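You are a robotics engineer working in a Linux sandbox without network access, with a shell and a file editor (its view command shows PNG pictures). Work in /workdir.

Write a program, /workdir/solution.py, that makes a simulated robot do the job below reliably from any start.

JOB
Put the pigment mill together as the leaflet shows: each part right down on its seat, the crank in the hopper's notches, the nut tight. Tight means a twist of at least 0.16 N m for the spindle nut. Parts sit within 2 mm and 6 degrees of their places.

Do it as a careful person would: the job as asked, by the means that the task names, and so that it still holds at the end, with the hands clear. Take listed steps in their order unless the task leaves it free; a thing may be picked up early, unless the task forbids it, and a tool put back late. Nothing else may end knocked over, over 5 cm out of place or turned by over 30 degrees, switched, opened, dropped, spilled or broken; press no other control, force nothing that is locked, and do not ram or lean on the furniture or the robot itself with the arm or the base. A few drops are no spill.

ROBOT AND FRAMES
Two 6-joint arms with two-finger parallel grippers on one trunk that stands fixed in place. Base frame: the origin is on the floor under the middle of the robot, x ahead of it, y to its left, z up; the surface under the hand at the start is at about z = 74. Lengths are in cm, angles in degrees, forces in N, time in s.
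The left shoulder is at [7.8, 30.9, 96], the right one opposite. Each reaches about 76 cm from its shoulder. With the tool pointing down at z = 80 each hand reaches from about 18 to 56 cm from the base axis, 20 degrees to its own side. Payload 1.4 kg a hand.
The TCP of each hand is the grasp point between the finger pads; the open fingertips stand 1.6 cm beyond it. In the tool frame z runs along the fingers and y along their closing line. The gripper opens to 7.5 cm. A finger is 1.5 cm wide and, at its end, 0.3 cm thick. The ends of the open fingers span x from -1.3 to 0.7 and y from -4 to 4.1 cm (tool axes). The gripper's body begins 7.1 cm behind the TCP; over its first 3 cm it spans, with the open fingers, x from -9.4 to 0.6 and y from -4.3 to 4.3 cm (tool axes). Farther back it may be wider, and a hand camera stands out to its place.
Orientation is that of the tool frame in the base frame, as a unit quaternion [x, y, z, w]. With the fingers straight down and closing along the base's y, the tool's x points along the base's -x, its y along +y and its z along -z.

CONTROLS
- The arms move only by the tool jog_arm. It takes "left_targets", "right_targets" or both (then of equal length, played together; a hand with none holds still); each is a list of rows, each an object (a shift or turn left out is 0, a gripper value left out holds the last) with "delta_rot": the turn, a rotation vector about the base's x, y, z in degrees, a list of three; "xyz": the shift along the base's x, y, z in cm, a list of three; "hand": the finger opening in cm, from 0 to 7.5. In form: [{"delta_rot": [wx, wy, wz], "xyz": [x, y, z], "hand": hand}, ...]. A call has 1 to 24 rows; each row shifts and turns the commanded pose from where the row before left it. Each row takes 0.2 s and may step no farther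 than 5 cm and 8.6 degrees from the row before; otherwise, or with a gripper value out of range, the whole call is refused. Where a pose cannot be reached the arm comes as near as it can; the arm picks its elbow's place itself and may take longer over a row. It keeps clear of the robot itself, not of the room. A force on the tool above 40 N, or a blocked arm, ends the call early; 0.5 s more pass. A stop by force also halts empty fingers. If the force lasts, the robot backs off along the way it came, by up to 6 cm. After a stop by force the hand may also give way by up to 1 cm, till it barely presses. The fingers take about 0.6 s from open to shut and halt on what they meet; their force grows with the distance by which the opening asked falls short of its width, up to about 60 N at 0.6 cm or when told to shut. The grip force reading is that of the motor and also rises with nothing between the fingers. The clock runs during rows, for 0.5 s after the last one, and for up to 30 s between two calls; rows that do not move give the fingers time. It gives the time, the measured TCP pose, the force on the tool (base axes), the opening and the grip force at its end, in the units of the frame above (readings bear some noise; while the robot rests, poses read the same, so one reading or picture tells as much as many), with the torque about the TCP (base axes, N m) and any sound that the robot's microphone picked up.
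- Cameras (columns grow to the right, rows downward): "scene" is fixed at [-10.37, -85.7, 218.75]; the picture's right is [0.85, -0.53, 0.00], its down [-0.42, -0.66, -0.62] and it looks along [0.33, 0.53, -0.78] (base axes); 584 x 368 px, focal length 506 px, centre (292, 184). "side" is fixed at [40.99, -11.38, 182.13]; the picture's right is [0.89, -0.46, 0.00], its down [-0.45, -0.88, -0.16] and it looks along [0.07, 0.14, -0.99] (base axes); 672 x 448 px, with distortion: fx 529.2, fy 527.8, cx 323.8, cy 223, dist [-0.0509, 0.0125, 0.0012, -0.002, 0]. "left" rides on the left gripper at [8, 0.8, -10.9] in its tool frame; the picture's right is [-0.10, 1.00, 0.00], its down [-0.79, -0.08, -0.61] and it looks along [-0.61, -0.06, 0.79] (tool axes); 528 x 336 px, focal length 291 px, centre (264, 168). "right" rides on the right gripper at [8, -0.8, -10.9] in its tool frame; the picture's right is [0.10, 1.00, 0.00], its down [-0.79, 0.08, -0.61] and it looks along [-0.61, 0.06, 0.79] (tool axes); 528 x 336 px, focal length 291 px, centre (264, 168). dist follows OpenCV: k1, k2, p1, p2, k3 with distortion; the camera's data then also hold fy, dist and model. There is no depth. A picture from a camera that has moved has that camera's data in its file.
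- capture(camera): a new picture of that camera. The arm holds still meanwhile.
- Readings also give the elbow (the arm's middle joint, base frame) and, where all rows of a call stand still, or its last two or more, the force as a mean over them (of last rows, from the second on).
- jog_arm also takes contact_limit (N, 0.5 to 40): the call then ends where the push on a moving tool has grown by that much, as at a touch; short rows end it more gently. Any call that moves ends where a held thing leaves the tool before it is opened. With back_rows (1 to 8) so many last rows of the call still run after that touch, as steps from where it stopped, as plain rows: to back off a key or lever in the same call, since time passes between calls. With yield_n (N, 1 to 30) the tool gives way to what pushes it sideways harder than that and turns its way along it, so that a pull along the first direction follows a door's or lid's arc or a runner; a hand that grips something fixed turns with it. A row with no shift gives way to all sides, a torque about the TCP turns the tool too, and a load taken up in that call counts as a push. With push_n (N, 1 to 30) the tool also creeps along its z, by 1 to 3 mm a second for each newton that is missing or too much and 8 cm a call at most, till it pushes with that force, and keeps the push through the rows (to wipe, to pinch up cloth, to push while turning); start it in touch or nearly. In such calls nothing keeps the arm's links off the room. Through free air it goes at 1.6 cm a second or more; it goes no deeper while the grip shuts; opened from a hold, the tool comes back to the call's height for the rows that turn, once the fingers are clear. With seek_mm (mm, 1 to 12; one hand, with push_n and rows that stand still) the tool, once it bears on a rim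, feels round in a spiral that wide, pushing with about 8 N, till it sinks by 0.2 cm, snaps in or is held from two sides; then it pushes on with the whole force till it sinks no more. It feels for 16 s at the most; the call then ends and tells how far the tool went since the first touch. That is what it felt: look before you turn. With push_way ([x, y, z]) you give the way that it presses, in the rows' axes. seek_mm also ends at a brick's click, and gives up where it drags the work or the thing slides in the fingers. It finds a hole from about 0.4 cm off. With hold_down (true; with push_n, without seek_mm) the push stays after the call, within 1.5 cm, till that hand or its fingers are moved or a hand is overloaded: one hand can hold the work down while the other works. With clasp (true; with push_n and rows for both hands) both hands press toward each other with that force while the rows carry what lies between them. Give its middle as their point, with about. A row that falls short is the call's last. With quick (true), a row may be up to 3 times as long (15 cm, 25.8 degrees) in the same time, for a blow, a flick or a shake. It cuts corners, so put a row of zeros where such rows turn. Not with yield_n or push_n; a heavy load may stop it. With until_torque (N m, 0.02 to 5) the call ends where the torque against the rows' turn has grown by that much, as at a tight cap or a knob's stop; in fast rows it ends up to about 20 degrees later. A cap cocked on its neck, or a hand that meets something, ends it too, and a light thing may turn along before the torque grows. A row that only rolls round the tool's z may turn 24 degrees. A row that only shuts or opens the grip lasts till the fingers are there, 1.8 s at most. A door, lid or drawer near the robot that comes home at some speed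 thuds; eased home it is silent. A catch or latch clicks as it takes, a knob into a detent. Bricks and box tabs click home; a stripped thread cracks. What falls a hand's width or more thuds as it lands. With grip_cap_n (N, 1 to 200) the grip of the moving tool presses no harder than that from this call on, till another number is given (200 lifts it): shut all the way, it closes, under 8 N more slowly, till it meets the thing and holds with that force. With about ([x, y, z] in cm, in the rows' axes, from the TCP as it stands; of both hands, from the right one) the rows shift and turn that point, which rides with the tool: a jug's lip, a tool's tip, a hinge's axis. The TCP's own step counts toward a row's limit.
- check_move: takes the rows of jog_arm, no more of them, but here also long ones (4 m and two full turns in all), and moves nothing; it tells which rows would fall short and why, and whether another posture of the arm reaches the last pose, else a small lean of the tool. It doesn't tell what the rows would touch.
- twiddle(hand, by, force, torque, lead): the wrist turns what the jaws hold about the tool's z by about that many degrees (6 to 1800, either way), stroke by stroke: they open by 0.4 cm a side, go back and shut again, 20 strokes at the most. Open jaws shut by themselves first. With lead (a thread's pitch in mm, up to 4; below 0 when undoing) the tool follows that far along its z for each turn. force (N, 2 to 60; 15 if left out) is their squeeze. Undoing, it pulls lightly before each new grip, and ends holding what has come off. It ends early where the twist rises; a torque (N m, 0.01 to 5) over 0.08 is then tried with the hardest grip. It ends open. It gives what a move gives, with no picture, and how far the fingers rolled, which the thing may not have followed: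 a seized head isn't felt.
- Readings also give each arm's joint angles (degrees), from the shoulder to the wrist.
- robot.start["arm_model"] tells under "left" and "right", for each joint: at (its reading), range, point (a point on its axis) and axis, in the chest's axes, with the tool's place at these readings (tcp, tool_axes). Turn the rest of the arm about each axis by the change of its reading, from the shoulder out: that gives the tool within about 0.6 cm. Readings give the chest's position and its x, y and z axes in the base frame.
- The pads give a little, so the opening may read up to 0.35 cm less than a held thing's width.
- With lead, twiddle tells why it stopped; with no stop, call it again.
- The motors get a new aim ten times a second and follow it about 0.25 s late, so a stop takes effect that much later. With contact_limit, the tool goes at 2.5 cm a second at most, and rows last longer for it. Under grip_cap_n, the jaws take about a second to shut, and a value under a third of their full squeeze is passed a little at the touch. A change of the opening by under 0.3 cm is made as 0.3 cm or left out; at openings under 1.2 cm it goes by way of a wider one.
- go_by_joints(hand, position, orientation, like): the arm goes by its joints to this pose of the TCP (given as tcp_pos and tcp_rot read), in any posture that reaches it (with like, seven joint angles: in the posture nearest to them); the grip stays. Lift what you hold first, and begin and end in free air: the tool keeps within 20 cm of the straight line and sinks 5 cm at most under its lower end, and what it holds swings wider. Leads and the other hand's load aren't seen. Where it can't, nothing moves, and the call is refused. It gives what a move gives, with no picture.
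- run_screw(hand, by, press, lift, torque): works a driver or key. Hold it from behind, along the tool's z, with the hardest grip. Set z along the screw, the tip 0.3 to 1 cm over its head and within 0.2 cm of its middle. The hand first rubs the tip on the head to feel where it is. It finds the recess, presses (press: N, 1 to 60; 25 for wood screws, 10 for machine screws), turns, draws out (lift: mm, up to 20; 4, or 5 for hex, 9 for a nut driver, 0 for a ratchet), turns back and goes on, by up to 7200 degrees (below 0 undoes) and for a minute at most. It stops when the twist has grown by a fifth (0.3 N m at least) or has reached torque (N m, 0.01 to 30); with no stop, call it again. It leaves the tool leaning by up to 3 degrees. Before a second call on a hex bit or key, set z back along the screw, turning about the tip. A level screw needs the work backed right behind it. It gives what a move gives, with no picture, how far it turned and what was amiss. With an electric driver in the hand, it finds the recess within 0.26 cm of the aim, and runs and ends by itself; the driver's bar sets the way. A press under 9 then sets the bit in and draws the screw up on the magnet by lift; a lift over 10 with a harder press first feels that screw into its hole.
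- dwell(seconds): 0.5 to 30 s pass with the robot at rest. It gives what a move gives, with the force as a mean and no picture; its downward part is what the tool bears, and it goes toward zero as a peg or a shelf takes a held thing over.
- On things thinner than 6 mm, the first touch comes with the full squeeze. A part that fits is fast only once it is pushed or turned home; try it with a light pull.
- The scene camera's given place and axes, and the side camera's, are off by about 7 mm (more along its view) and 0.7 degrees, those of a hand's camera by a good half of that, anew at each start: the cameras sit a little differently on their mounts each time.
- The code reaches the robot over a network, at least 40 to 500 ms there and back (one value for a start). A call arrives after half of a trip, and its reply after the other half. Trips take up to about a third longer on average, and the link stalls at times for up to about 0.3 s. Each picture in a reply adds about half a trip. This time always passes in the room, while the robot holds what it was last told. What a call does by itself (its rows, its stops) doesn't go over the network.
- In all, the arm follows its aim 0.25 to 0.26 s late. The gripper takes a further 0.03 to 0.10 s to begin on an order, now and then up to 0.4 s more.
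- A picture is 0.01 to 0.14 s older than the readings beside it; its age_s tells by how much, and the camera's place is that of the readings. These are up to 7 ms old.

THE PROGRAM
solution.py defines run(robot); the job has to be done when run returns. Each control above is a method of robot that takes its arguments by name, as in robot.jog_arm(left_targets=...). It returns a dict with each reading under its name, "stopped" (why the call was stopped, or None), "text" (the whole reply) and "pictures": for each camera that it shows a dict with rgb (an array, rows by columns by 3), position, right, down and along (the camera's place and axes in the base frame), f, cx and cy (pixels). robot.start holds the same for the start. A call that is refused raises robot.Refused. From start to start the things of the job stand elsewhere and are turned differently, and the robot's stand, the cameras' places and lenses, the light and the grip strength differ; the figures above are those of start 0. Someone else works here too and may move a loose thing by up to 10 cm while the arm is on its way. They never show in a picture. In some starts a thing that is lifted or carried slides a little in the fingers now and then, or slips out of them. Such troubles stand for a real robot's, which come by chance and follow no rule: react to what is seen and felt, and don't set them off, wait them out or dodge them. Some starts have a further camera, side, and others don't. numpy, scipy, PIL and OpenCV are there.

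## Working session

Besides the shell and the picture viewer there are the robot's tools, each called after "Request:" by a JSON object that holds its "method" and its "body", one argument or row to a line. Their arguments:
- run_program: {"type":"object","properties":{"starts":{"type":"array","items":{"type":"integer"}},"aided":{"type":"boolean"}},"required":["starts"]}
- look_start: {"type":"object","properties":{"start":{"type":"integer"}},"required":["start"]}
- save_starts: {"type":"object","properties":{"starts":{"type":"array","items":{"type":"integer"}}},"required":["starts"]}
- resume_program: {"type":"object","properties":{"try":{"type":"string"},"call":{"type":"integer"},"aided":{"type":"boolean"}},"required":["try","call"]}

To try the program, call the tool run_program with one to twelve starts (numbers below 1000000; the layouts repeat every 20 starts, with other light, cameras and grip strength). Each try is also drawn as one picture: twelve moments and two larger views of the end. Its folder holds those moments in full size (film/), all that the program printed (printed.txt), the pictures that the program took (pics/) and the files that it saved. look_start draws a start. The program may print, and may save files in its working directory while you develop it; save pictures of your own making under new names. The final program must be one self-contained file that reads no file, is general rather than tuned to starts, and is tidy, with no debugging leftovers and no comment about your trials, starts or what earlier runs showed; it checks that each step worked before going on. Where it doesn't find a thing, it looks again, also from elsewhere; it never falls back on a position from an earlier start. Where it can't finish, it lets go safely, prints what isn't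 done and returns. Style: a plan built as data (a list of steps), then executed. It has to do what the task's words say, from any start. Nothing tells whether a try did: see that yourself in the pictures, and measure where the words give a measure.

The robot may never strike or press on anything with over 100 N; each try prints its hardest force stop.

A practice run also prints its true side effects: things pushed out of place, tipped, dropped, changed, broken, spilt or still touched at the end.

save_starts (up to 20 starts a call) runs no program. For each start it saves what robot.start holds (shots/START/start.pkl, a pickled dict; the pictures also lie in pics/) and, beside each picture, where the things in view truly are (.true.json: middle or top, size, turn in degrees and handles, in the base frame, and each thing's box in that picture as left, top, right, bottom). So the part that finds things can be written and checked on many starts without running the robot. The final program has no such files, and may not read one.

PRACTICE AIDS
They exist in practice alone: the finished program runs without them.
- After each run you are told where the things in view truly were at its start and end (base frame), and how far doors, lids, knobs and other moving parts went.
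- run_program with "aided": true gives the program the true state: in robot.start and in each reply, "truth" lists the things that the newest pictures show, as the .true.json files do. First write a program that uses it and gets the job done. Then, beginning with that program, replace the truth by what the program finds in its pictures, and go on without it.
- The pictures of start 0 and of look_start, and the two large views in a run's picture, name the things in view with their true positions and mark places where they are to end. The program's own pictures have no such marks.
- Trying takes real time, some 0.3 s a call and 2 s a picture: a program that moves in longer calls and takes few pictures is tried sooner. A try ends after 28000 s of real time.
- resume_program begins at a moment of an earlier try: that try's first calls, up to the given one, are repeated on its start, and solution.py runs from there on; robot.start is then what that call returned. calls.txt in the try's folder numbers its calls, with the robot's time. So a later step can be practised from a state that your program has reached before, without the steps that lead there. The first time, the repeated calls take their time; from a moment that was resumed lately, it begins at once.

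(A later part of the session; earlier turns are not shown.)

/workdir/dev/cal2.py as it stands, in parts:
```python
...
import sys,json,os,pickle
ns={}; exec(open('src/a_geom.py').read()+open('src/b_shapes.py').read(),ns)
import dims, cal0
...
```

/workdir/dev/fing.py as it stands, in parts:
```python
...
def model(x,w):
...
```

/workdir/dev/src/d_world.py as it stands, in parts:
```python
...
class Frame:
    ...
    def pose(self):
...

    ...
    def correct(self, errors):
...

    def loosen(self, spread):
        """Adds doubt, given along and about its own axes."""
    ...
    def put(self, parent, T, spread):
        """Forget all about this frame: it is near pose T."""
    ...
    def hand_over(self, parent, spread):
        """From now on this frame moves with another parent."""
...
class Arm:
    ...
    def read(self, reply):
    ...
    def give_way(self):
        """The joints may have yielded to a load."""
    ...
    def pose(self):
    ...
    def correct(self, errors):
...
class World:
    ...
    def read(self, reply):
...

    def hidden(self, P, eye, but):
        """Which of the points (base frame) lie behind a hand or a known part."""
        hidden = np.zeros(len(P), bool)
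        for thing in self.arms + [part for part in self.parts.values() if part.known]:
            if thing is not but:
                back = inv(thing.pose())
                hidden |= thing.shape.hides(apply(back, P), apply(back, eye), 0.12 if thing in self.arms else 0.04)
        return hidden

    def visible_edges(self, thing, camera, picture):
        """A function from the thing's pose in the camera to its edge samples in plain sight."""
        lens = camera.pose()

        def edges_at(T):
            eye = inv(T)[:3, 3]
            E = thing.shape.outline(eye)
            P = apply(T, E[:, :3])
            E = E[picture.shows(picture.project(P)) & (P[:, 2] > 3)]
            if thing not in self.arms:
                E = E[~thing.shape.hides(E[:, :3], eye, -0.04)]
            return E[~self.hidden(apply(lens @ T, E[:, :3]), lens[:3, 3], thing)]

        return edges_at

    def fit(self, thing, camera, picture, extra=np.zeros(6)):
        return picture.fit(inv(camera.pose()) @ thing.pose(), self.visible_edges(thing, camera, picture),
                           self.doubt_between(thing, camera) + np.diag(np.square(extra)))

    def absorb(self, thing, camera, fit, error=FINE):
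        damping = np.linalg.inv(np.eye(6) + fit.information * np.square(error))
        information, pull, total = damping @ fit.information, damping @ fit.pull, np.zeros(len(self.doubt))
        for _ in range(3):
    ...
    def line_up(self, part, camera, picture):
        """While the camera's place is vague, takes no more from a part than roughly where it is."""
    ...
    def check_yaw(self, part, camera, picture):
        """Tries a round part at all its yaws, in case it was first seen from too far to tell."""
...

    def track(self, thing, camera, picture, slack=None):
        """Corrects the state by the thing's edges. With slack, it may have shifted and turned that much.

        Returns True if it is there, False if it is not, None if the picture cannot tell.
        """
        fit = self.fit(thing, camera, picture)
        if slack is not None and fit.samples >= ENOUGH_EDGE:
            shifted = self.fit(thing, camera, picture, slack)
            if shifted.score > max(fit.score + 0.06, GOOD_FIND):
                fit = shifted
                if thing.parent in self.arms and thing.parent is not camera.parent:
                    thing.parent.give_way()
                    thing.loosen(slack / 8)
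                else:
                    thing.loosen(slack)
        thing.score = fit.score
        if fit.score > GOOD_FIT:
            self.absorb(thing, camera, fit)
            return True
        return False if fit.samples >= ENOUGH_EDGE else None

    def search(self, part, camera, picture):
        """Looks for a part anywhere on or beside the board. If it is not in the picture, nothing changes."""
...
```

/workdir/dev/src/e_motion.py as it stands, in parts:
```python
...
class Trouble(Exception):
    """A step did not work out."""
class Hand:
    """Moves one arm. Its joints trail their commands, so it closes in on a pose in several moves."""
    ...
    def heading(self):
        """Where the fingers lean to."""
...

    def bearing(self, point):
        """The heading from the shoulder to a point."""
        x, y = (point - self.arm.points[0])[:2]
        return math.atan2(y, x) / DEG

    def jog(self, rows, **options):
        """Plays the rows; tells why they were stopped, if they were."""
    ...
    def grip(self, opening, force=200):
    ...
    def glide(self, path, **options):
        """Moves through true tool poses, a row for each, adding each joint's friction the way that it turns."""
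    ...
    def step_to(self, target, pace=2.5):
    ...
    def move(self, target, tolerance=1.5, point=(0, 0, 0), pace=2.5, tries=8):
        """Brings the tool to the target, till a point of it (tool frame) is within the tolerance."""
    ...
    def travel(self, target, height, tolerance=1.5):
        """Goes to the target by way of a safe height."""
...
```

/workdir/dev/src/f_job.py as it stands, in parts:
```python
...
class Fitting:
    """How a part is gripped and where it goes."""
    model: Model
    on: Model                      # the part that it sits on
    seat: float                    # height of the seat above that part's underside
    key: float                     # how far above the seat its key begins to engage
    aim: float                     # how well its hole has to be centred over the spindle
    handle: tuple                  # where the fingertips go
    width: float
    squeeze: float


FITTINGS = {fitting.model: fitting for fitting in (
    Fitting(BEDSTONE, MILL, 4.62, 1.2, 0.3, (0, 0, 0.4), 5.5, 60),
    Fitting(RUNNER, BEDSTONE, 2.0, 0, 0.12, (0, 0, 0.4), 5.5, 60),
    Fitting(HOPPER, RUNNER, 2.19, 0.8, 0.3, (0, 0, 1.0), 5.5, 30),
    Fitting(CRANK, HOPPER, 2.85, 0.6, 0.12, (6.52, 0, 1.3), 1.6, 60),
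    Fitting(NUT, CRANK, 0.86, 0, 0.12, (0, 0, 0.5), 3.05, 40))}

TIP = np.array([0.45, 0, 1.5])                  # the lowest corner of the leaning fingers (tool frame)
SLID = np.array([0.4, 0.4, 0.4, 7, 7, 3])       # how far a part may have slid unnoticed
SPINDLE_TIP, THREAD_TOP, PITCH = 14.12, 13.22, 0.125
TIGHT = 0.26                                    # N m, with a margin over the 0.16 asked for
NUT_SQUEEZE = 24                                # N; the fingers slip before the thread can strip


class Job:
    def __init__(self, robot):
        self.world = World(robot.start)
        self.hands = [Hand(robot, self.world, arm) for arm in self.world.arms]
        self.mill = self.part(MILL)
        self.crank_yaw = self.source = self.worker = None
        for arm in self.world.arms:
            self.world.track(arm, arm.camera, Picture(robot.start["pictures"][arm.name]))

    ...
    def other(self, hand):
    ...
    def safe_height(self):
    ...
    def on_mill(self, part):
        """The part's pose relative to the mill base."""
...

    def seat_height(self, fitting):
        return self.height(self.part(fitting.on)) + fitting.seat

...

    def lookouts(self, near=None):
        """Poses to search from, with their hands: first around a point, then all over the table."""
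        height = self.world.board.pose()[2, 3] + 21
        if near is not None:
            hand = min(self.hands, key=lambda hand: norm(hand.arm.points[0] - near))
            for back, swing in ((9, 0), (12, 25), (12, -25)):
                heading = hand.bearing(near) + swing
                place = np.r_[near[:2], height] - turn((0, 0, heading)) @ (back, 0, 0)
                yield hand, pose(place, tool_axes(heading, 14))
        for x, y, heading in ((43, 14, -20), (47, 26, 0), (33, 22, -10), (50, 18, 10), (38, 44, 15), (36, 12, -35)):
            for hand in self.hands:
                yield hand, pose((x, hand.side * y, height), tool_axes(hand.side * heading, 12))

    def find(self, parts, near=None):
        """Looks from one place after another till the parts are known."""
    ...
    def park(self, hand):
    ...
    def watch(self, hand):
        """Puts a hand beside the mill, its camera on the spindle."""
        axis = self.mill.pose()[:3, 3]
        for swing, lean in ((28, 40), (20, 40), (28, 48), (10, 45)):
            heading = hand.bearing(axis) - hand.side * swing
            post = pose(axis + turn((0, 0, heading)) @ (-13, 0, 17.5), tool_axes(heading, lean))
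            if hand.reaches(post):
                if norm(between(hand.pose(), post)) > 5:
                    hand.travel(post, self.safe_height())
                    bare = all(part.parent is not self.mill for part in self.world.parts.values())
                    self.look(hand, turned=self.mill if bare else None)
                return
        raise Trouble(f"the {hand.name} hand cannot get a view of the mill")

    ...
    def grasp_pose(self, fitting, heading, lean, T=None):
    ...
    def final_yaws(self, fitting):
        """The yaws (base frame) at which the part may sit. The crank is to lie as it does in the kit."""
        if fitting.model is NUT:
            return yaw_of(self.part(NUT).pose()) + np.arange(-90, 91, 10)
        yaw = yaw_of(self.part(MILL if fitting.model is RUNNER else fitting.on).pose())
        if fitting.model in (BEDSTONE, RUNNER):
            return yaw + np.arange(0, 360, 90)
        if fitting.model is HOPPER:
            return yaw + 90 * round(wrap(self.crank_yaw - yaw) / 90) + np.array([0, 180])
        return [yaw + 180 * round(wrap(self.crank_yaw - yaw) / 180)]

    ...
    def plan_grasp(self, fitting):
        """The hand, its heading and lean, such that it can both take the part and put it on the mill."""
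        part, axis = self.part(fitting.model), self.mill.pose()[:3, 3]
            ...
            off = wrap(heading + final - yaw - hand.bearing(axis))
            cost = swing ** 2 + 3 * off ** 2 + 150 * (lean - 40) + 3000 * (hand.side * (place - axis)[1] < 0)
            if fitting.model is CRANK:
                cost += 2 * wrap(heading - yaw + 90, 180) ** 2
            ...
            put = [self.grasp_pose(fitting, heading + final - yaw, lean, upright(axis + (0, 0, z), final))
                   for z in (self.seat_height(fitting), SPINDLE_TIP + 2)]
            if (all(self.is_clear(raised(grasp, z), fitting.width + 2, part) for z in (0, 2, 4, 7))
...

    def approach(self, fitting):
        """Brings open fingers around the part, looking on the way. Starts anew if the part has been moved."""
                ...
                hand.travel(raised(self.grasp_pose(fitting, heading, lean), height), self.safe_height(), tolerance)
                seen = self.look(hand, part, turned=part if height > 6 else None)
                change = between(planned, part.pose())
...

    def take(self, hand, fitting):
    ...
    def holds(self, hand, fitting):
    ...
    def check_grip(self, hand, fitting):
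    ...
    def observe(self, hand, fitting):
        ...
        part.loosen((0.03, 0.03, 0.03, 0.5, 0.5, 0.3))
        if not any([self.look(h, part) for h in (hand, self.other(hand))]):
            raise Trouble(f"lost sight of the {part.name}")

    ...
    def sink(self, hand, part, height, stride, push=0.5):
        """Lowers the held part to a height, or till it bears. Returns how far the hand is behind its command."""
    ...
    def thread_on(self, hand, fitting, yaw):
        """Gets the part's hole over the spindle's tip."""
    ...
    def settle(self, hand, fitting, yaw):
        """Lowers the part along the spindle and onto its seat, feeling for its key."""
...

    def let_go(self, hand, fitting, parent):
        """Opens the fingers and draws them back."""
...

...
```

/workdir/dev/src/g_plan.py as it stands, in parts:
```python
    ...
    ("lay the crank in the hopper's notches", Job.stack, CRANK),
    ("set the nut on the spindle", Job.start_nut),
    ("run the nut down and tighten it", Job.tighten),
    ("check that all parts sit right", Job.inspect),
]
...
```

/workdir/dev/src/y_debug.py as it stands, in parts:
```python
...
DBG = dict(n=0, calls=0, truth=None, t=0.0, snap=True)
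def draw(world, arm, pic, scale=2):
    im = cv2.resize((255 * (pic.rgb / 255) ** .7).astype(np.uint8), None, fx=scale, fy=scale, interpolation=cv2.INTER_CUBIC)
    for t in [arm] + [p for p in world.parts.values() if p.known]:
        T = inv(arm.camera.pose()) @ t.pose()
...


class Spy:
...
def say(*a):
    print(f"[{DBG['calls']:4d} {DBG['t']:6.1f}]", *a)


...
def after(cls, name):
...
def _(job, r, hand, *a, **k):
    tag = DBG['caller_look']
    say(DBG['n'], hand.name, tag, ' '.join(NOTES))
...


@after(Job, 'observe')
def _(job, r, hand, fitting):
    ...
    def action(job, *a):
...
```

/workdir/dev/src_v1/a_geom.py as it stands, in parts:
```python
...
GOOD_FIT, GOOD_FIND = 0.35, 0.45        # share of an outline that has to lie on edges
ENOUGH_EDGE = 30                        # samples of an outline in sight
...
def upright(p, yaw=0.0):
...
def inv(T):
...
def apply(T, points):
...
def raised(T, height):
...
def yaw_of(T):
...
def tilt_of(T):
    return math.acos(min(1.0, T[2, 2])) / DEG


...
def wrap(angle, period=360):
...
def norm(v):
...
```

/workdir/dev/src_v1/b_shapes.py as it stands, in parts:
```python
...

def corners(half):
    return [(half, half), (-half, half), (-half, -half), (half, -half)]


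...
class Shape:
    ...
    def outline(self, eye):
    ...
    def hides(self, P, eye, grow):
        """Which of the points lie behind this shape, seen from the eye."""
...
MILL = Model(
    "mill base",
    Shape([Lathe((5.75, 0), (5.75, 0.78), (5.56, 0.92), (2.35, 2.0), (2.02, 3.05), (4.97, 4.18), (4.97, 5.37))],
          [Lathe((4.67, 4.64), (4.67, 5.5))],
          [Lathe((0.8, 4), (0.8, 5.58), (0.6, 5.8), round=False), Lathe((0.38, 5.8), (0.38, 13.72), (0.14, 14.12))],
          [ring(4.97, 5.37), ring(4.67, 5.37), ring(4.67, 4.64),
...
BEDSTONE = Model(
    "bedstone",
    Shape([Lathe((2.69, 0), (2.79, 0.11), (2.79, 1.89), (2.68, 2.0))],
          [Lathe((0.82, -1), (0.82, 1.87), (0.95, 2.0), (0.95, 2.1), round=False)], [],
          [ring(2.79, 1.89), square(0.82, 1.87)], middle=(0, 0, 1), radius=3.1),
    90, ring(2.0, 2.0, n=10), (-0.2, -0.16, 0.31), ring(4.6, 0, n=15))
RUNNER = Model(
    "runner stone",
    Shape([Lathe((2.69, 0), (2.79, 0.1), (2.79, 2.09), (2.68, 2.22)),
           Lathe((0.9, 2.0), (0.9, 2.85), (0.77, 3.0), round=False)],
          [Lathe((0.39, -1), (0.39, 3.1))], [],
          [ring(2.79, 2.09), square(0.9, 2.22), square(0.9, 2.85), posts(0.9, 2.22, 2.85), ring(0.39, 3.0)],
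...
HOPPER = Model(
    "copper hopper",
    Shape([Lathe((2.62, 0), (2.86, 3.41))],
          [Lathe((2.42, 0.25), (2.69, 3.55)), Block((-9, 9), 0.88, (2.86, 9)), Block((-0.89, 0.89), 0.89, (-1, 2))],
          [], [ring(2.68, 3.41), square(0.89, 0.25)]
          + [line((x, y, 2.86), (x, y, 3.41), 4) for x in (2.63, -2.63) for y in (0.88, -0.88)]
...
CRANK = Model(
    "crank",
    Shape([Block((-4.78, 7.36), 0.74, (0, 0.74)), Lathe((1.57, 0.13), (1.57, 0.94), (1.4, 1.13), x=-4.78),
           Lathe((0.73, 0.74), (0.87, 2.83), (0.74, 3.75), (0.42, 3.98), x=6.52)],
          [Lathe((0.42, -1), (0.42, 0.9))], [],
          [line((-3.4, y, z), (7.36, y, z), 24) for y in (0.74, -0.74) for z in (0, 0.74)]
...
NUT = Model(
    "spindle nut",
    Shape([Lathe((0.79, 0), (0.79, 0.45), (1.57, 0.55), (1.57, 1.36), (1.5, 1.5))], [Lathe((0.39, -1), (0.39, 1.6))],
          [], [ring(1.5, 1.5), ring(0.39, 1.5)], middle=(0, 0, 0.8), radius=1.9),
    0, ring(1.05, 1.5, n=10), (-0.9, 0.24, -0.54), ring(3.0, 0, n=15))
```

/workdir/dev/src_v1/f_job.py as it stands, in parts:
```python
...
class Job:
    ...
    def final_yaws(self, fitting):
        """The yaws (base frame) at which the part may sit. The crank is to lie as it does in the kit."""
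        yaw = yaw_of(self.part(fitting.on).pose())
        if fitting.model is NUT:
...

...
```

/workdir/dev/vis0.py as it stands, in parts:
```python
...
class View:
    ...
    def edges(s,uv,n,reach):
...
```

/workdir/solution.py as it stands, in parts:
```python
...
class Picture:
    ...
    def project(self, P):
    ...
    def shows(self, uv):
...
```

View /workdir/z.png

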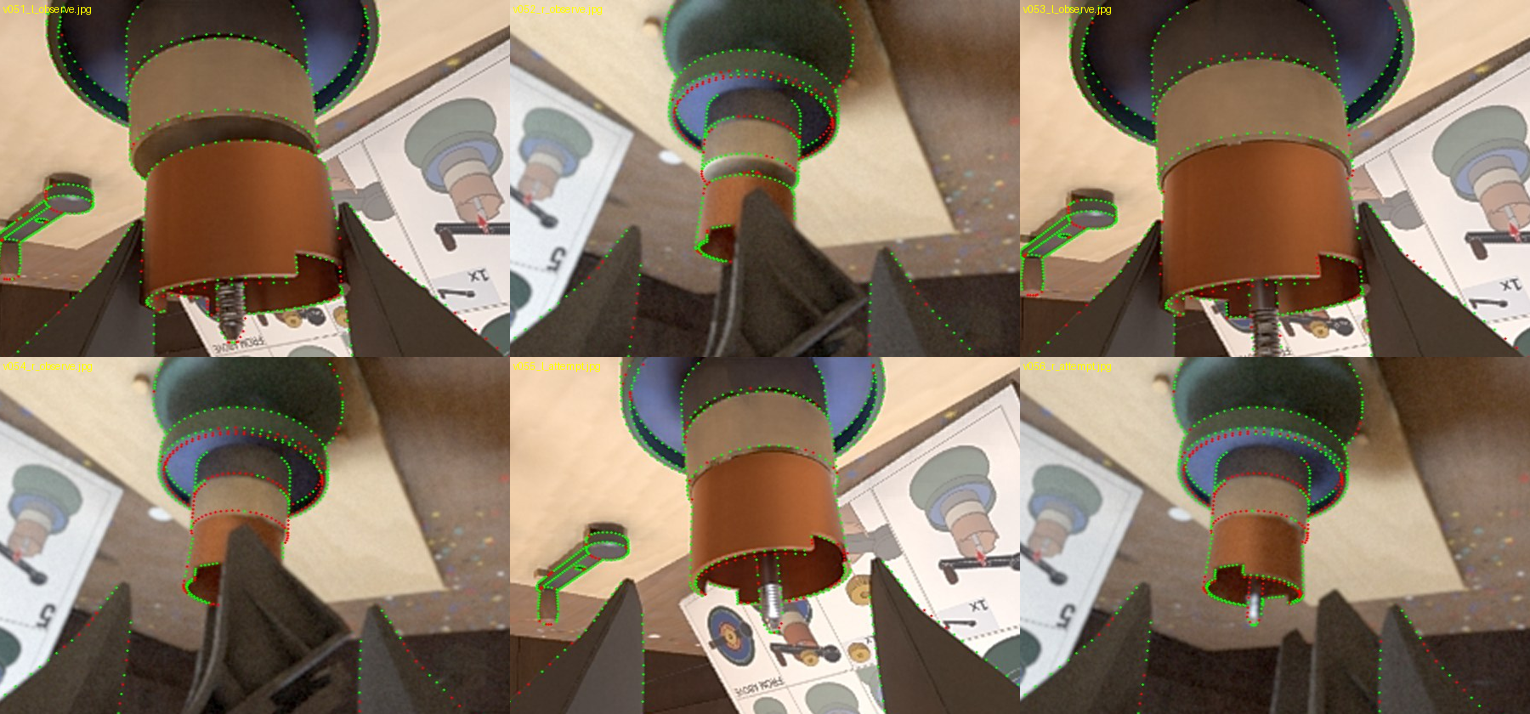

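```bash
cd /workdir/dev; python3 - <<'EOF'
p='src/d_world.py'; s=open(p).read()
old=s[s.index('    def hidden(self'):s.index('    def fit(self, thing')]
new='''    def hidden(self, P, eye, but):
        """Which of the points (base frame) lie behind a hand or a known part."""
        hidden = np.zeros(len(P), bool)
        for thing in self.arms + [part for part in self.parts.values() if part.known]:
            if thing not in but:
                back = inv(thing.pose())
                hidden |= thing.shape.hides(apply(back, P), apply(back, eye), 0.12 if thing in self.arms else 0.04)
        return hidden

    def stacked(self, thing):
        """A part with all that sits on it."""
        above = [part for part in self.parts.values() if part.parent is thing and thing not in self.arms]
        return [thing] + [member for part in above for member in self.stacked(part)]

    def visible_edges(self, thing, camera, picture):
        """A function from the thing's pose in the camera to its edge samples in plain sight."""
        lens, members = camera.pose(), self.stacked(thing)
        shapes = [(member.shape, inv(member.pose()) @ thing.pose()) for member in members]

        def edges_at(T):
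            eye = inv(T)[:3, 3]
            E = np.vstack([placed(inv(into), shape.outline(apply(into, eye))) for shape, into in shapes])
            P = apply(T, E[:, :3])
            E = E[picture.shows(picture.project(P)) & (P[:, 2] > 3)]
            for shape, into in shapes if thing not in self.arms else ():
                E = E[~shape.hides(apply(into, E[:, :3]), apply(into, eye), -0.04)]
            return E[~self.hidden(apply(lens @ T, E[:, :3]), lens[:3, 3], members)]

        return edges_at

'''
s=s.replace(old,new)
old=s[s.index('    def track(self'):s.index('        thing.score')]
new='''    def track(self, thing, camera, picture, slack=None, arm=None):
        """Corrects the state by the thing's edges. It may be off by the slack; if so, then by fault of the arm if given.

        Returns True if it is there, False if it is not, None if the picture cannot tell.
        """
        fit = self.fit(thing, camera, picture)
        if slack is not None and fit.samples >= ENOUGH_EDGE:
            shifted = self.fit(thing, camera, picture, slack)
            if shifted.score > max(fit.score + 0.06, GOOD_FIND):
                fit = shifted
                if arm:
                    arm.give_way()
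                else:
                    thing.loosen(slack)
'''
s=s.replace(old,new)
open(p,'w').write(s)

p='src/b_shapes.py'; s=open(p).read()
s=s.replace('''def corners(half):''','''def placed(T, edge):
    return np.c_[apply(T, edge[:, :3]), edge[:, 3:] @ T[:3, :3].T]


def corners(half):''')
open(p,'w').write(s)

p='src/e_motion.py'; s=open(p).read()
s=s.replace('''    def bearing(self, point):''','''    def lean(self):
        return 180 - tilt_of(self.pose())

    def bearing(self, point):''')
open(p,'w').write(s)

p='src/a_geom.py'; s=open(p).read()
s=s.replace("math.acos(min(1.0, T[2, 2]))","math.acos(np.clip(T[2, 2], -1, 1))")
open(p,'w').write(s)

p='src/f_job.py'; s=open(p).read()
def rep(a,b,new):
    global s
    i=s.index(a); j=s.index(b,i) if b else len(s)
    s=s[:i]+new+s[j:]
rep('    on: Model ','    key: float','''    on: Model                      # the part that it turns with
    seat: float                    # height of its seat above the mill's underside
''')
rep('FITTINGS = {','class Job','''FITTINGS = {fitting.model: fitting for fitting in (
    Fitting(BEDSTONE, MILL, 4.62, 1.2, 0.3, (0, 0, 0.4), 5.5, 60),
    Fitting(RUNNER, MILL, 6.62, 0, 0.12, (0, 0, 0.4), 5.5, 60),
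    Fitting(HOPPER, RUNNER, 8.79, 0.8, 0.3, (0, 0, 1.0), 5.5, 30),
    Fitting(CRANK, HOPPER, 11.64, 0.6, 0.12, (6.52, 0, 1.3), 1.6, 60),
    Fitting(NUT, MILL, 12.5, 0, 0.12, (0, 0, 0.5), 3.05, 40))}

TIP = np.array([0.45, 0, 1.5])                  # the lowest corner of the leaning fingers (tool frame)
SPINDLE_TIP, THREAD_TOP, PITCH = 14.12, 13.22, 0.125
TIGHT = 0.32                                    # N m, with a margin over the 0.16 asked for

SLID = (0.4, 0.4, 0.4, 7, 7, 3)                 # how far off a part may be that is loose or held,
YIELDED = (0.35, 0.35, 0.35, 1.2, 1.2, 1.2)     # that is seen from an arm under load,
HUNG = (0.02, 0.02, 0.6, 0.3, 0.3, 3)           # or that has caught on the spindle


''')
rep('    def seat_height','    def lookouts','''    def is_mounted(self, part):
        return part in self.world.stacked(self.mill)

    # ------------------------------------------------------------ looking

    def look(self, hand, loose=None, turned=None, wanted=()):
        """Takes a picture and updates all that it shows. Tells for each known part whether it was seen in its place.

        The loose part may have shifted, the turned one may have any yaw, and the wanted ones are searched for.
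        """
        world, camera, picture = self.world, hand.arm.camera, hand.picture()
        known = sorted((part for part in world.parts.values() if part.known), key=lambda part: part is loose)
        for part in known:
            world.line_up(part, camera, picture)
        seen = {}
        for part in known:
            if part is turned:
                world.check_yaw(part, camera, picture)
            if part is self.mill:
                slack = YIELDED, hand.arm
            elif part is not loose:
                slack = ()
            elif part.parent is self.other(hand).arm:
                slack = YIELDED, part.parent
            else:
                slack = HUNG if self.is_mounted(part) else SLID, None
            seen[part] = world.track(part, camera, picture, *slack)
        for part in world.parts.values():
            strayed = seen.get(part) is False and part.parent is world.board and part is not self.mill
            if strayed or (part in wanted and not part.known):
                world.search(part, camera, picture)
        return seen

    def confirm(self, part, turned=None):
        """Both cameras look at the part, the working hand's first. Tells whether either saw it."""
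        return any([self.look(hand, part, turned)[part] for hand in (self.worker, self.other(self.worker))])

''')
s=s.replace('''                    bare = all(part.parent is not self.mill for part in self.world.parts.values())
''','''                    bare = len(self.world.stacked(self.mill)) == 1
''')
s=s.replace("yaw = yaw_of(self.part(MILL if fitting.model is RUNNER else fitting.on).pose())","yaw = yaw_of(self.part(fitting.on).pose())")
s=s.replace('''            cost = swing ** 2 + 3 * off ** 2 + 150 * (lean - 40) + 3000 * (hand.side * (place - axis)[1] < 0)
''','''            cost = (swing ** 2 + 3 * off ** 2 + 0.8 * wrap(final - yaw) ** 2 + 150 * (lean - 40)
                    + 3000 * (hand.side * (place - axis)[1] < 0))
''')
s=s.replace("self.seat_height(fitting)","fitting.seat")
s=s.replace("seen = self.look(hand, part, turned=part if height > 6 else None)","seen = self.look(hand, part, turned=part if height > 6 else None)[part]")
s=s.replace('''        if not any([self.look(h, part) for h in (hand, self.other(hand))]):
''','''        if not self.confirm(part):
''')
rep('    def let_go',None,'''    def let_go(self, hand, fitting):
        """Opens the fingers and draws them back."""
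        hand.grip(min(Hand.OPEN, fitting.width + 1.4))
        hand.move(hand.pose() @ pose((0, 0, -5.5)), pace=1.2)

    def mount(self, fitting):
        """Notes that the part has been left on the spindle."""
        part, height = self.part(fitting.model), THREAD_TOP if fitting.model is NUT else fitting.seat
        place = self.mill.pose() @ upright((0, 0, height), yaw_of(self.on_mill(part)))
        part.put(self.part(fitting.on), place, (0.02, 0.02, 0.04, 0.1, 0.1, 2))

    def forget(self, part):
        """Notes that the part has got away, and lies somewhere below where it was."""
        place = np.r_[part.pose()[:2, 3], self.world.board.pose()[2, 3]]
        part.put(self.world.board, upright(place, yaw_of(part.pose())), SLID)
        part.known = False

    def is_seated(self, fitting):
        part = self.part(fitting.model)
        return self.is_mounted(part) and abs(self.height(part) - fitting.seat) < 0.2

    def nearest_yaw(self, fitting, yaw):
        """The final yaw, relative to the mill, that is nearest to a yaw in the base frame."""
        return min(self.final_yaws(fitting), key=lambda final: abs(wrap(final - yaw))) - yaw_of(self.mill.pose())

    def carry(self, fitting):
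        """Takes the part and gets it onto the spindle. Returns its yaw on the mill."""
        part = self.part(fitting.model)
        hand, turning = self.approach(fitting)
        self.worker, self.source = hand, part.pose()
        self.take(hand, fitting)
        hand.move(raised(hand.pose(), 3), pace=1)
        self.look(hand, part)
        hand.move(raised(hand.pose(), SPINDLE_TIP + 1.8 - self.height(part)), 1.0, pace=1.8)
        self.check_grip(hand, fitting)
        yaw = self.nearest_yaw(fitting, yaw_of(self.source) + turning)
        self.thread_on(hand, fitting, yaw)
        return yaw

    def reach_in(self, hand, fitting, heading, lean):
        """Brings open fingers around a part that is on the spindle."""
        hand.grip(min(Hand.OPEN, fitting.width + 2))
        hand.travel(self.grasp_pose(fitting, heading, lean) @ pose((0, 0, -5)), self.safe_height(), 0.3)
        self.look(hand)
        hand.move(self.grasp_pose(fitting, heading, lean), 0.12, TIP, pace=1)

    def put_back(self, hand, fitting):
        """Returns the held part to where it was taken from."""
        part, clear = self.part(fitting.model), SPINDLE_TIP + 2
        hand.move(raised(hand.pose(), max(0.0, clear - self.height(part))), 0.8, pace=1)
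        for height in (clear, 1.5):
            hand.move(raised(self.source, height) @ inv(part.local), 0.4)
        self.sink(hand, part, -1.0, 0.35)
        part.hand_over(self.world.board, SLID)
        self.let_go(hand, fitting)

    def recover(self, fitting):
        """After trouble with a part: frees the hand, and makes sure whether the part is on the spindle."""
        part, hand = self.part(fitting.model), self.worker
        if hand and part.parent is hand.arm:
            hand.jog([{}] * 4)
            if self.holds(hand, fitting):
                return self.put_back(hand, fitting)
            if norm(self.on_mill(part)[:2, 3]) < 1:
                self.mount(fitting)
            else:
                self.forget(part)
                hand.grip(Hand.OPEN)
        if self.is_mounted(part):
            if norm((hand.pose() - self.grasp_pose(fitting, hand.heading(), hand.lean()))[:2, 3]) < 2:
                self.let_go(hand, fitting)
            self.watch(self.other(hand))
            if not self.confirm(part, turned=part):
                self.forget(part)

    def persevere(self, fitting, action):
        for _ in range(5):
            try:
                return action()
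            except Trouble as trouble:
                print(f"Trying again: {trouble}.")
                self.recover(fitting)
        raise Trouble(f"gave up on the {fitting.model.name}")

    # ------------------------------------------------------------ turning the nut

    def nut_pose(self, heading):
        """The tool around the nut, high enough for the fingertips to pass over the crank."""
        return raised(self.grasp_pose(FITTINGS[NUT], heading, 40), 0.35)

    def swing(self, hand, angle, stride, **options):
        """Turns the hand about the spindle, following its thread; below 0 is clockwise, and down."""
        mill, start = self.mill.pose(), hand.pose()
        angles = np.linspace(0, angle, math.ceil(abs(angle) / stride) + 1)[1:]
        return hand.glide([mill @ upright((0, 0, a * PITCH / 360), a) @ inv(mill) @ start for a in angles], **options)

    def regrip_nut(self, hand, heading, squeeze):
        """Opens the fingers, swings them round to the heading, and takes the nut where the camera sees it."""
        nut, start = self.part(NUT), hand.heading()
        hand.grip(4.4)
        headings = np.linspace(start, heading, math.ceil(abs(heading - start) / 7.5) + 1)
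        if hand.glide([raised(self.nut_pose(h), 0.25) for h in headings]):
            raise Trouble(f"the {hand.name} hand was stopped beside the nut")
        nut.loosen((0, 0, 0.03, 0, 0, 0))
        if not self.look(hand, turned=self.part(RUNNER))[nut]:
            raise Trouble("lost sight of the nut")
        hand.move(self.nut_pose(heading), 0.13, TIP, tries=3)
        hand.grip(0, squeeze)
        self.check_grip(hand, FITTINGS[NUT])

    def snug(self, hand, idle):
        """Turns the nut in small steps till the twist, less the arm's own friction, says that it is tight."""
        twists = [0.0]
        while twists[-1] < TIGHT and len(twists) < 26:
            self.swing(hand, -1.5, 2)
            twists.append(hand.arm.torque[2] - idle)
        self.swing(hand, 1.5, 2)
        return np.mean(sorted(twists)[-3:]) > 0.75 * TIGHT

    def run_down(self):
        """Turns the nut stroke by stroke till it is tight. A nut that binds on its way is eased back first."""
        hand, nut, fitting, idle = self.worker, self.part(NUT), FITTINGS[NUT], [0.08]
        middle = hand.bearing(self.mill.pose()[:3, 3])
        self.park(self.other(hand))
        for _ in range(45):
            self.regrip_nut(hand, middle + 34, 20)
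            gap = self.height(nut) - fitting.seat
            if self.height(nut) > THREAD_TOP - 0.1:
                hand.step_to(raised(hand.pose(), -0.12))
            if not self.swing(hand, -74, 3.2 if gap < 0.07 else 6.8, until_torque=0.15) and gap > -0.06:
                idle.append(hand.arm.torque[2])
                continue
            self.regrip_nut(hand, middle + 18, 30)
            if self.is_seated(fitting):
                if self.snug(hand, np.median(idle)):
                    return self.let_go(hand, fitting)
            else:
                self.swing(hand, 16, 4)
        raise Trouble("the nut does not get tight")

    # ------------------------------------------------------------ the steps of the plan

    def survey(self):
        self.find(list(self.world.parts.values()))
        self.crank_yaw = yaw_of(self.part(CRANK).pose())

    def stack(self, model):
        fitting, part = FITTINGS[model], self.part(model)

        def attempt():
            if self.is_seated(fitting):
                return
            if self.is_mounted(part):
                self.reach_in(self.worker, fitting, self.worker.heading(), self.worker.lean())
                yaw = self.nearest_yaw(fitting, yaw_of(part.pose()))
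                self.take(self.worker, fitting)
            else:
                yaw = self.carry(fitting)
            self.settle(self.worker, fitting, yaw)
            self.mount(fitting)
            self.let_go(self.worker, fitting)
            if not (self.confirm(part) and self.is_seated(fitting)):
                raise Trouble(f"the {part.name} is not on its seat")

        self.persevere(fitting, attempt)

    def screw_on_nut(self):
        fitting, nut = FITTINGS[NUT], self.part(NUT)

        def attempt():
            if not self.is_mounted(nut):
                self.carry(fitting)
                self.sink(self.worker, nut, THREAD_TOP - 0.35, 0.15, push=0.15)
                self.swing(self.worker, -30, 6)
                self.mount(fitting)
            self.run_down()

        self.persevere(fitting, attempt)

    def straighten_crank(self):
        """Looks at the finished mill from both sides, and turns the crank to where the leaflet has it."""
        fitting, crank = FITTINGS[CRANK], self.part(CRANK)
        for _ in range(4):
            for hand in self.hands:
                self.watch(hand)
                self.look(hand, turned=self.part(RUNNER))
            error = wrap(yaw_of(self.mill.pose()) - yaw_of(crank.pose()), 90)
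            error += 90 * round(wrap(self.crank_yaw - yaw_of(crank.pose()) - error) / 90)
            if abs(error) < 3:
                return
            knob = apply(crank.pose(), fitting.handle)
            hand = min(self.hands, key=lambda hand: norm(hand.arm.points[0] - knob))
            self.reach_in(hand, fitting, hand.bearing(knob) - error / 2, 40)
            hand.grip(0, 15)
            self.swing(hand, error, 3)
            self.part(RUNNER).correct(np.array([0, 0, 0, 0, 0, error]))
            self.let_go(hand, fitting)
        print(f"The crank is left {error:.0f} degrees from where the leaflet has it.")

    def inspect(self):
        seen = [self.look(hand) for hand in self.hands]
        loose = [model.name for model, fitting in FITTINGS.items()
                 if not (self.is_seated(fitting) and any(view[self.part(model)] for view in seen))]
        if loose:
            raise Trouble("not seen on its seat: " + ", ".join(loose))

    def withdraw(self):
        """Sets down whatever is still held, and takes both hands away."""
        for hand in self.hands:
            try:
                for fitting in FITTINGS.values():
                    if self.part(fitting.model).parent is hand.arm:
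                        self.recover(fitting)
                hand.grip(Hand.OPEN)
                self.park(hand)
            except Trouble as trouble:
                print(f"While withdrawing: {trouble}.")
''')
open(p,'w').write(s)

p='src/g_plan.py'; s=open(p).read()
s=s.replace('''    ("set the nut on the spindle", Job.start_nut),
    ("run the nut down and tighten it", Job.tighten),
''','''    ("screw the nut on and tighten it", Job.screw_on_nut),
    ("turn the crank as the leaflet shows it", Job.straighten_crank),
''')
open(p,'w').write(s)

p='src/y_debug.py'; s=open(p).read()
s=s.replace('''    print(f"[{DBG['calls']:4d} {DBG['t']:6.1f}]", *a)''','''    with open('dbg.txt', 'a') as f:
        print(f"[{DBG['calls']:4d} {DBG['t']:6.1f}]", *a, file=f)


def print(*a, **k):
    import builtins
    builtins.print(*a, **k)
    if 'file' not in k:
        say('PRINT', *a)''')
s=s.replace("for t in [arm] + [p for p in world.parts.values() if p.known]:","for t in [arm] + [p for p in world.parts.values() if p.known and not isinstance(p.parent, Part)]:")
s=s.replace('''@after(Job, 'observe')''','''@after(Job, 'snug')
def _(job, r, hand, idle):
    say('SNUG', r, 'idle', idle)


@after(Job, 'observe')''')
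s=s.replace("tag = DBG['caller_look']","tag = DBG['caller_look'].strip('<>')")
open(p,'w').write(s)
EOF
./mkd.sh; grep -n "seat_height" src/f_job.py; python3 -m pyflakes ../solution.py 2>&1 | head
```

```text
1613 solution.py
python3.13: No module named pyflakes
```

```bash
cd /workdir; ls; ls dev dev/src; wc -l dev/src/*; cat dev/mkd.sh dev/mk.sh
```

```text
__pycache__
dev
m_left.png
m_right.png
m_scene.png
m_side.png
pics
runs
shots
solution.py
start0
z.png
z2.png
dev:
a2.py
cal0.py
cal1.py
cal2.py
cams0.pkl
cams1.pkl
cams3.pkl
camsall.pkl
colors.py
crop.py
dims.json
dims.py
dims2.json
e1.py
e2.py
e3.py
e4.py
emb.py
fing.py
fitall.py
fr.py
kcal.py
kin.py
lg.py
lib0.py
load.py
mk.sh
mkd.sh
mont.py
mv.py
rz.py
shapes0.py
show.py
show2.py
src
src_v1
t1.py
t2.py
t3.py
t4.py
vis0.py

dev/src:
a_geom.py
b_shapes.py
c_vision.py
d_world.py
e_motion.py
f_job.py
g_plan.py
y_debug.py
y_state.py
z_exp.py
   103 dev/src/a_geom.py
   217 dev/src/b_shapes.py
   161 dev/src/c_vision.py
   303 dev/src/d_world.py
   100 dev/src/e_motion.py
   512 dev/src/f_job.py
    27 dev/src/g_plan.py
   190 dev/src/y_debug.py
     2 dev/src/y_state.py
    40 dev/src/z_exp.py
  1655 total
#!/bin/bash
# debug build; extra files appended
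/workdir/dev/mk.sh a_geom.py b_shapes.py c_vision.py d_world.py e_motion.py f_job.py g_plan.py y_debug.py "$@"
#!/bin/bash
# usage: mk.sh files...  -> solution.py
cd /workdir/dev/src; cat "$@" > /workdir/solution.py; cd /workdir; python3 -m py_compile solution.py && wc -l solution.py
```

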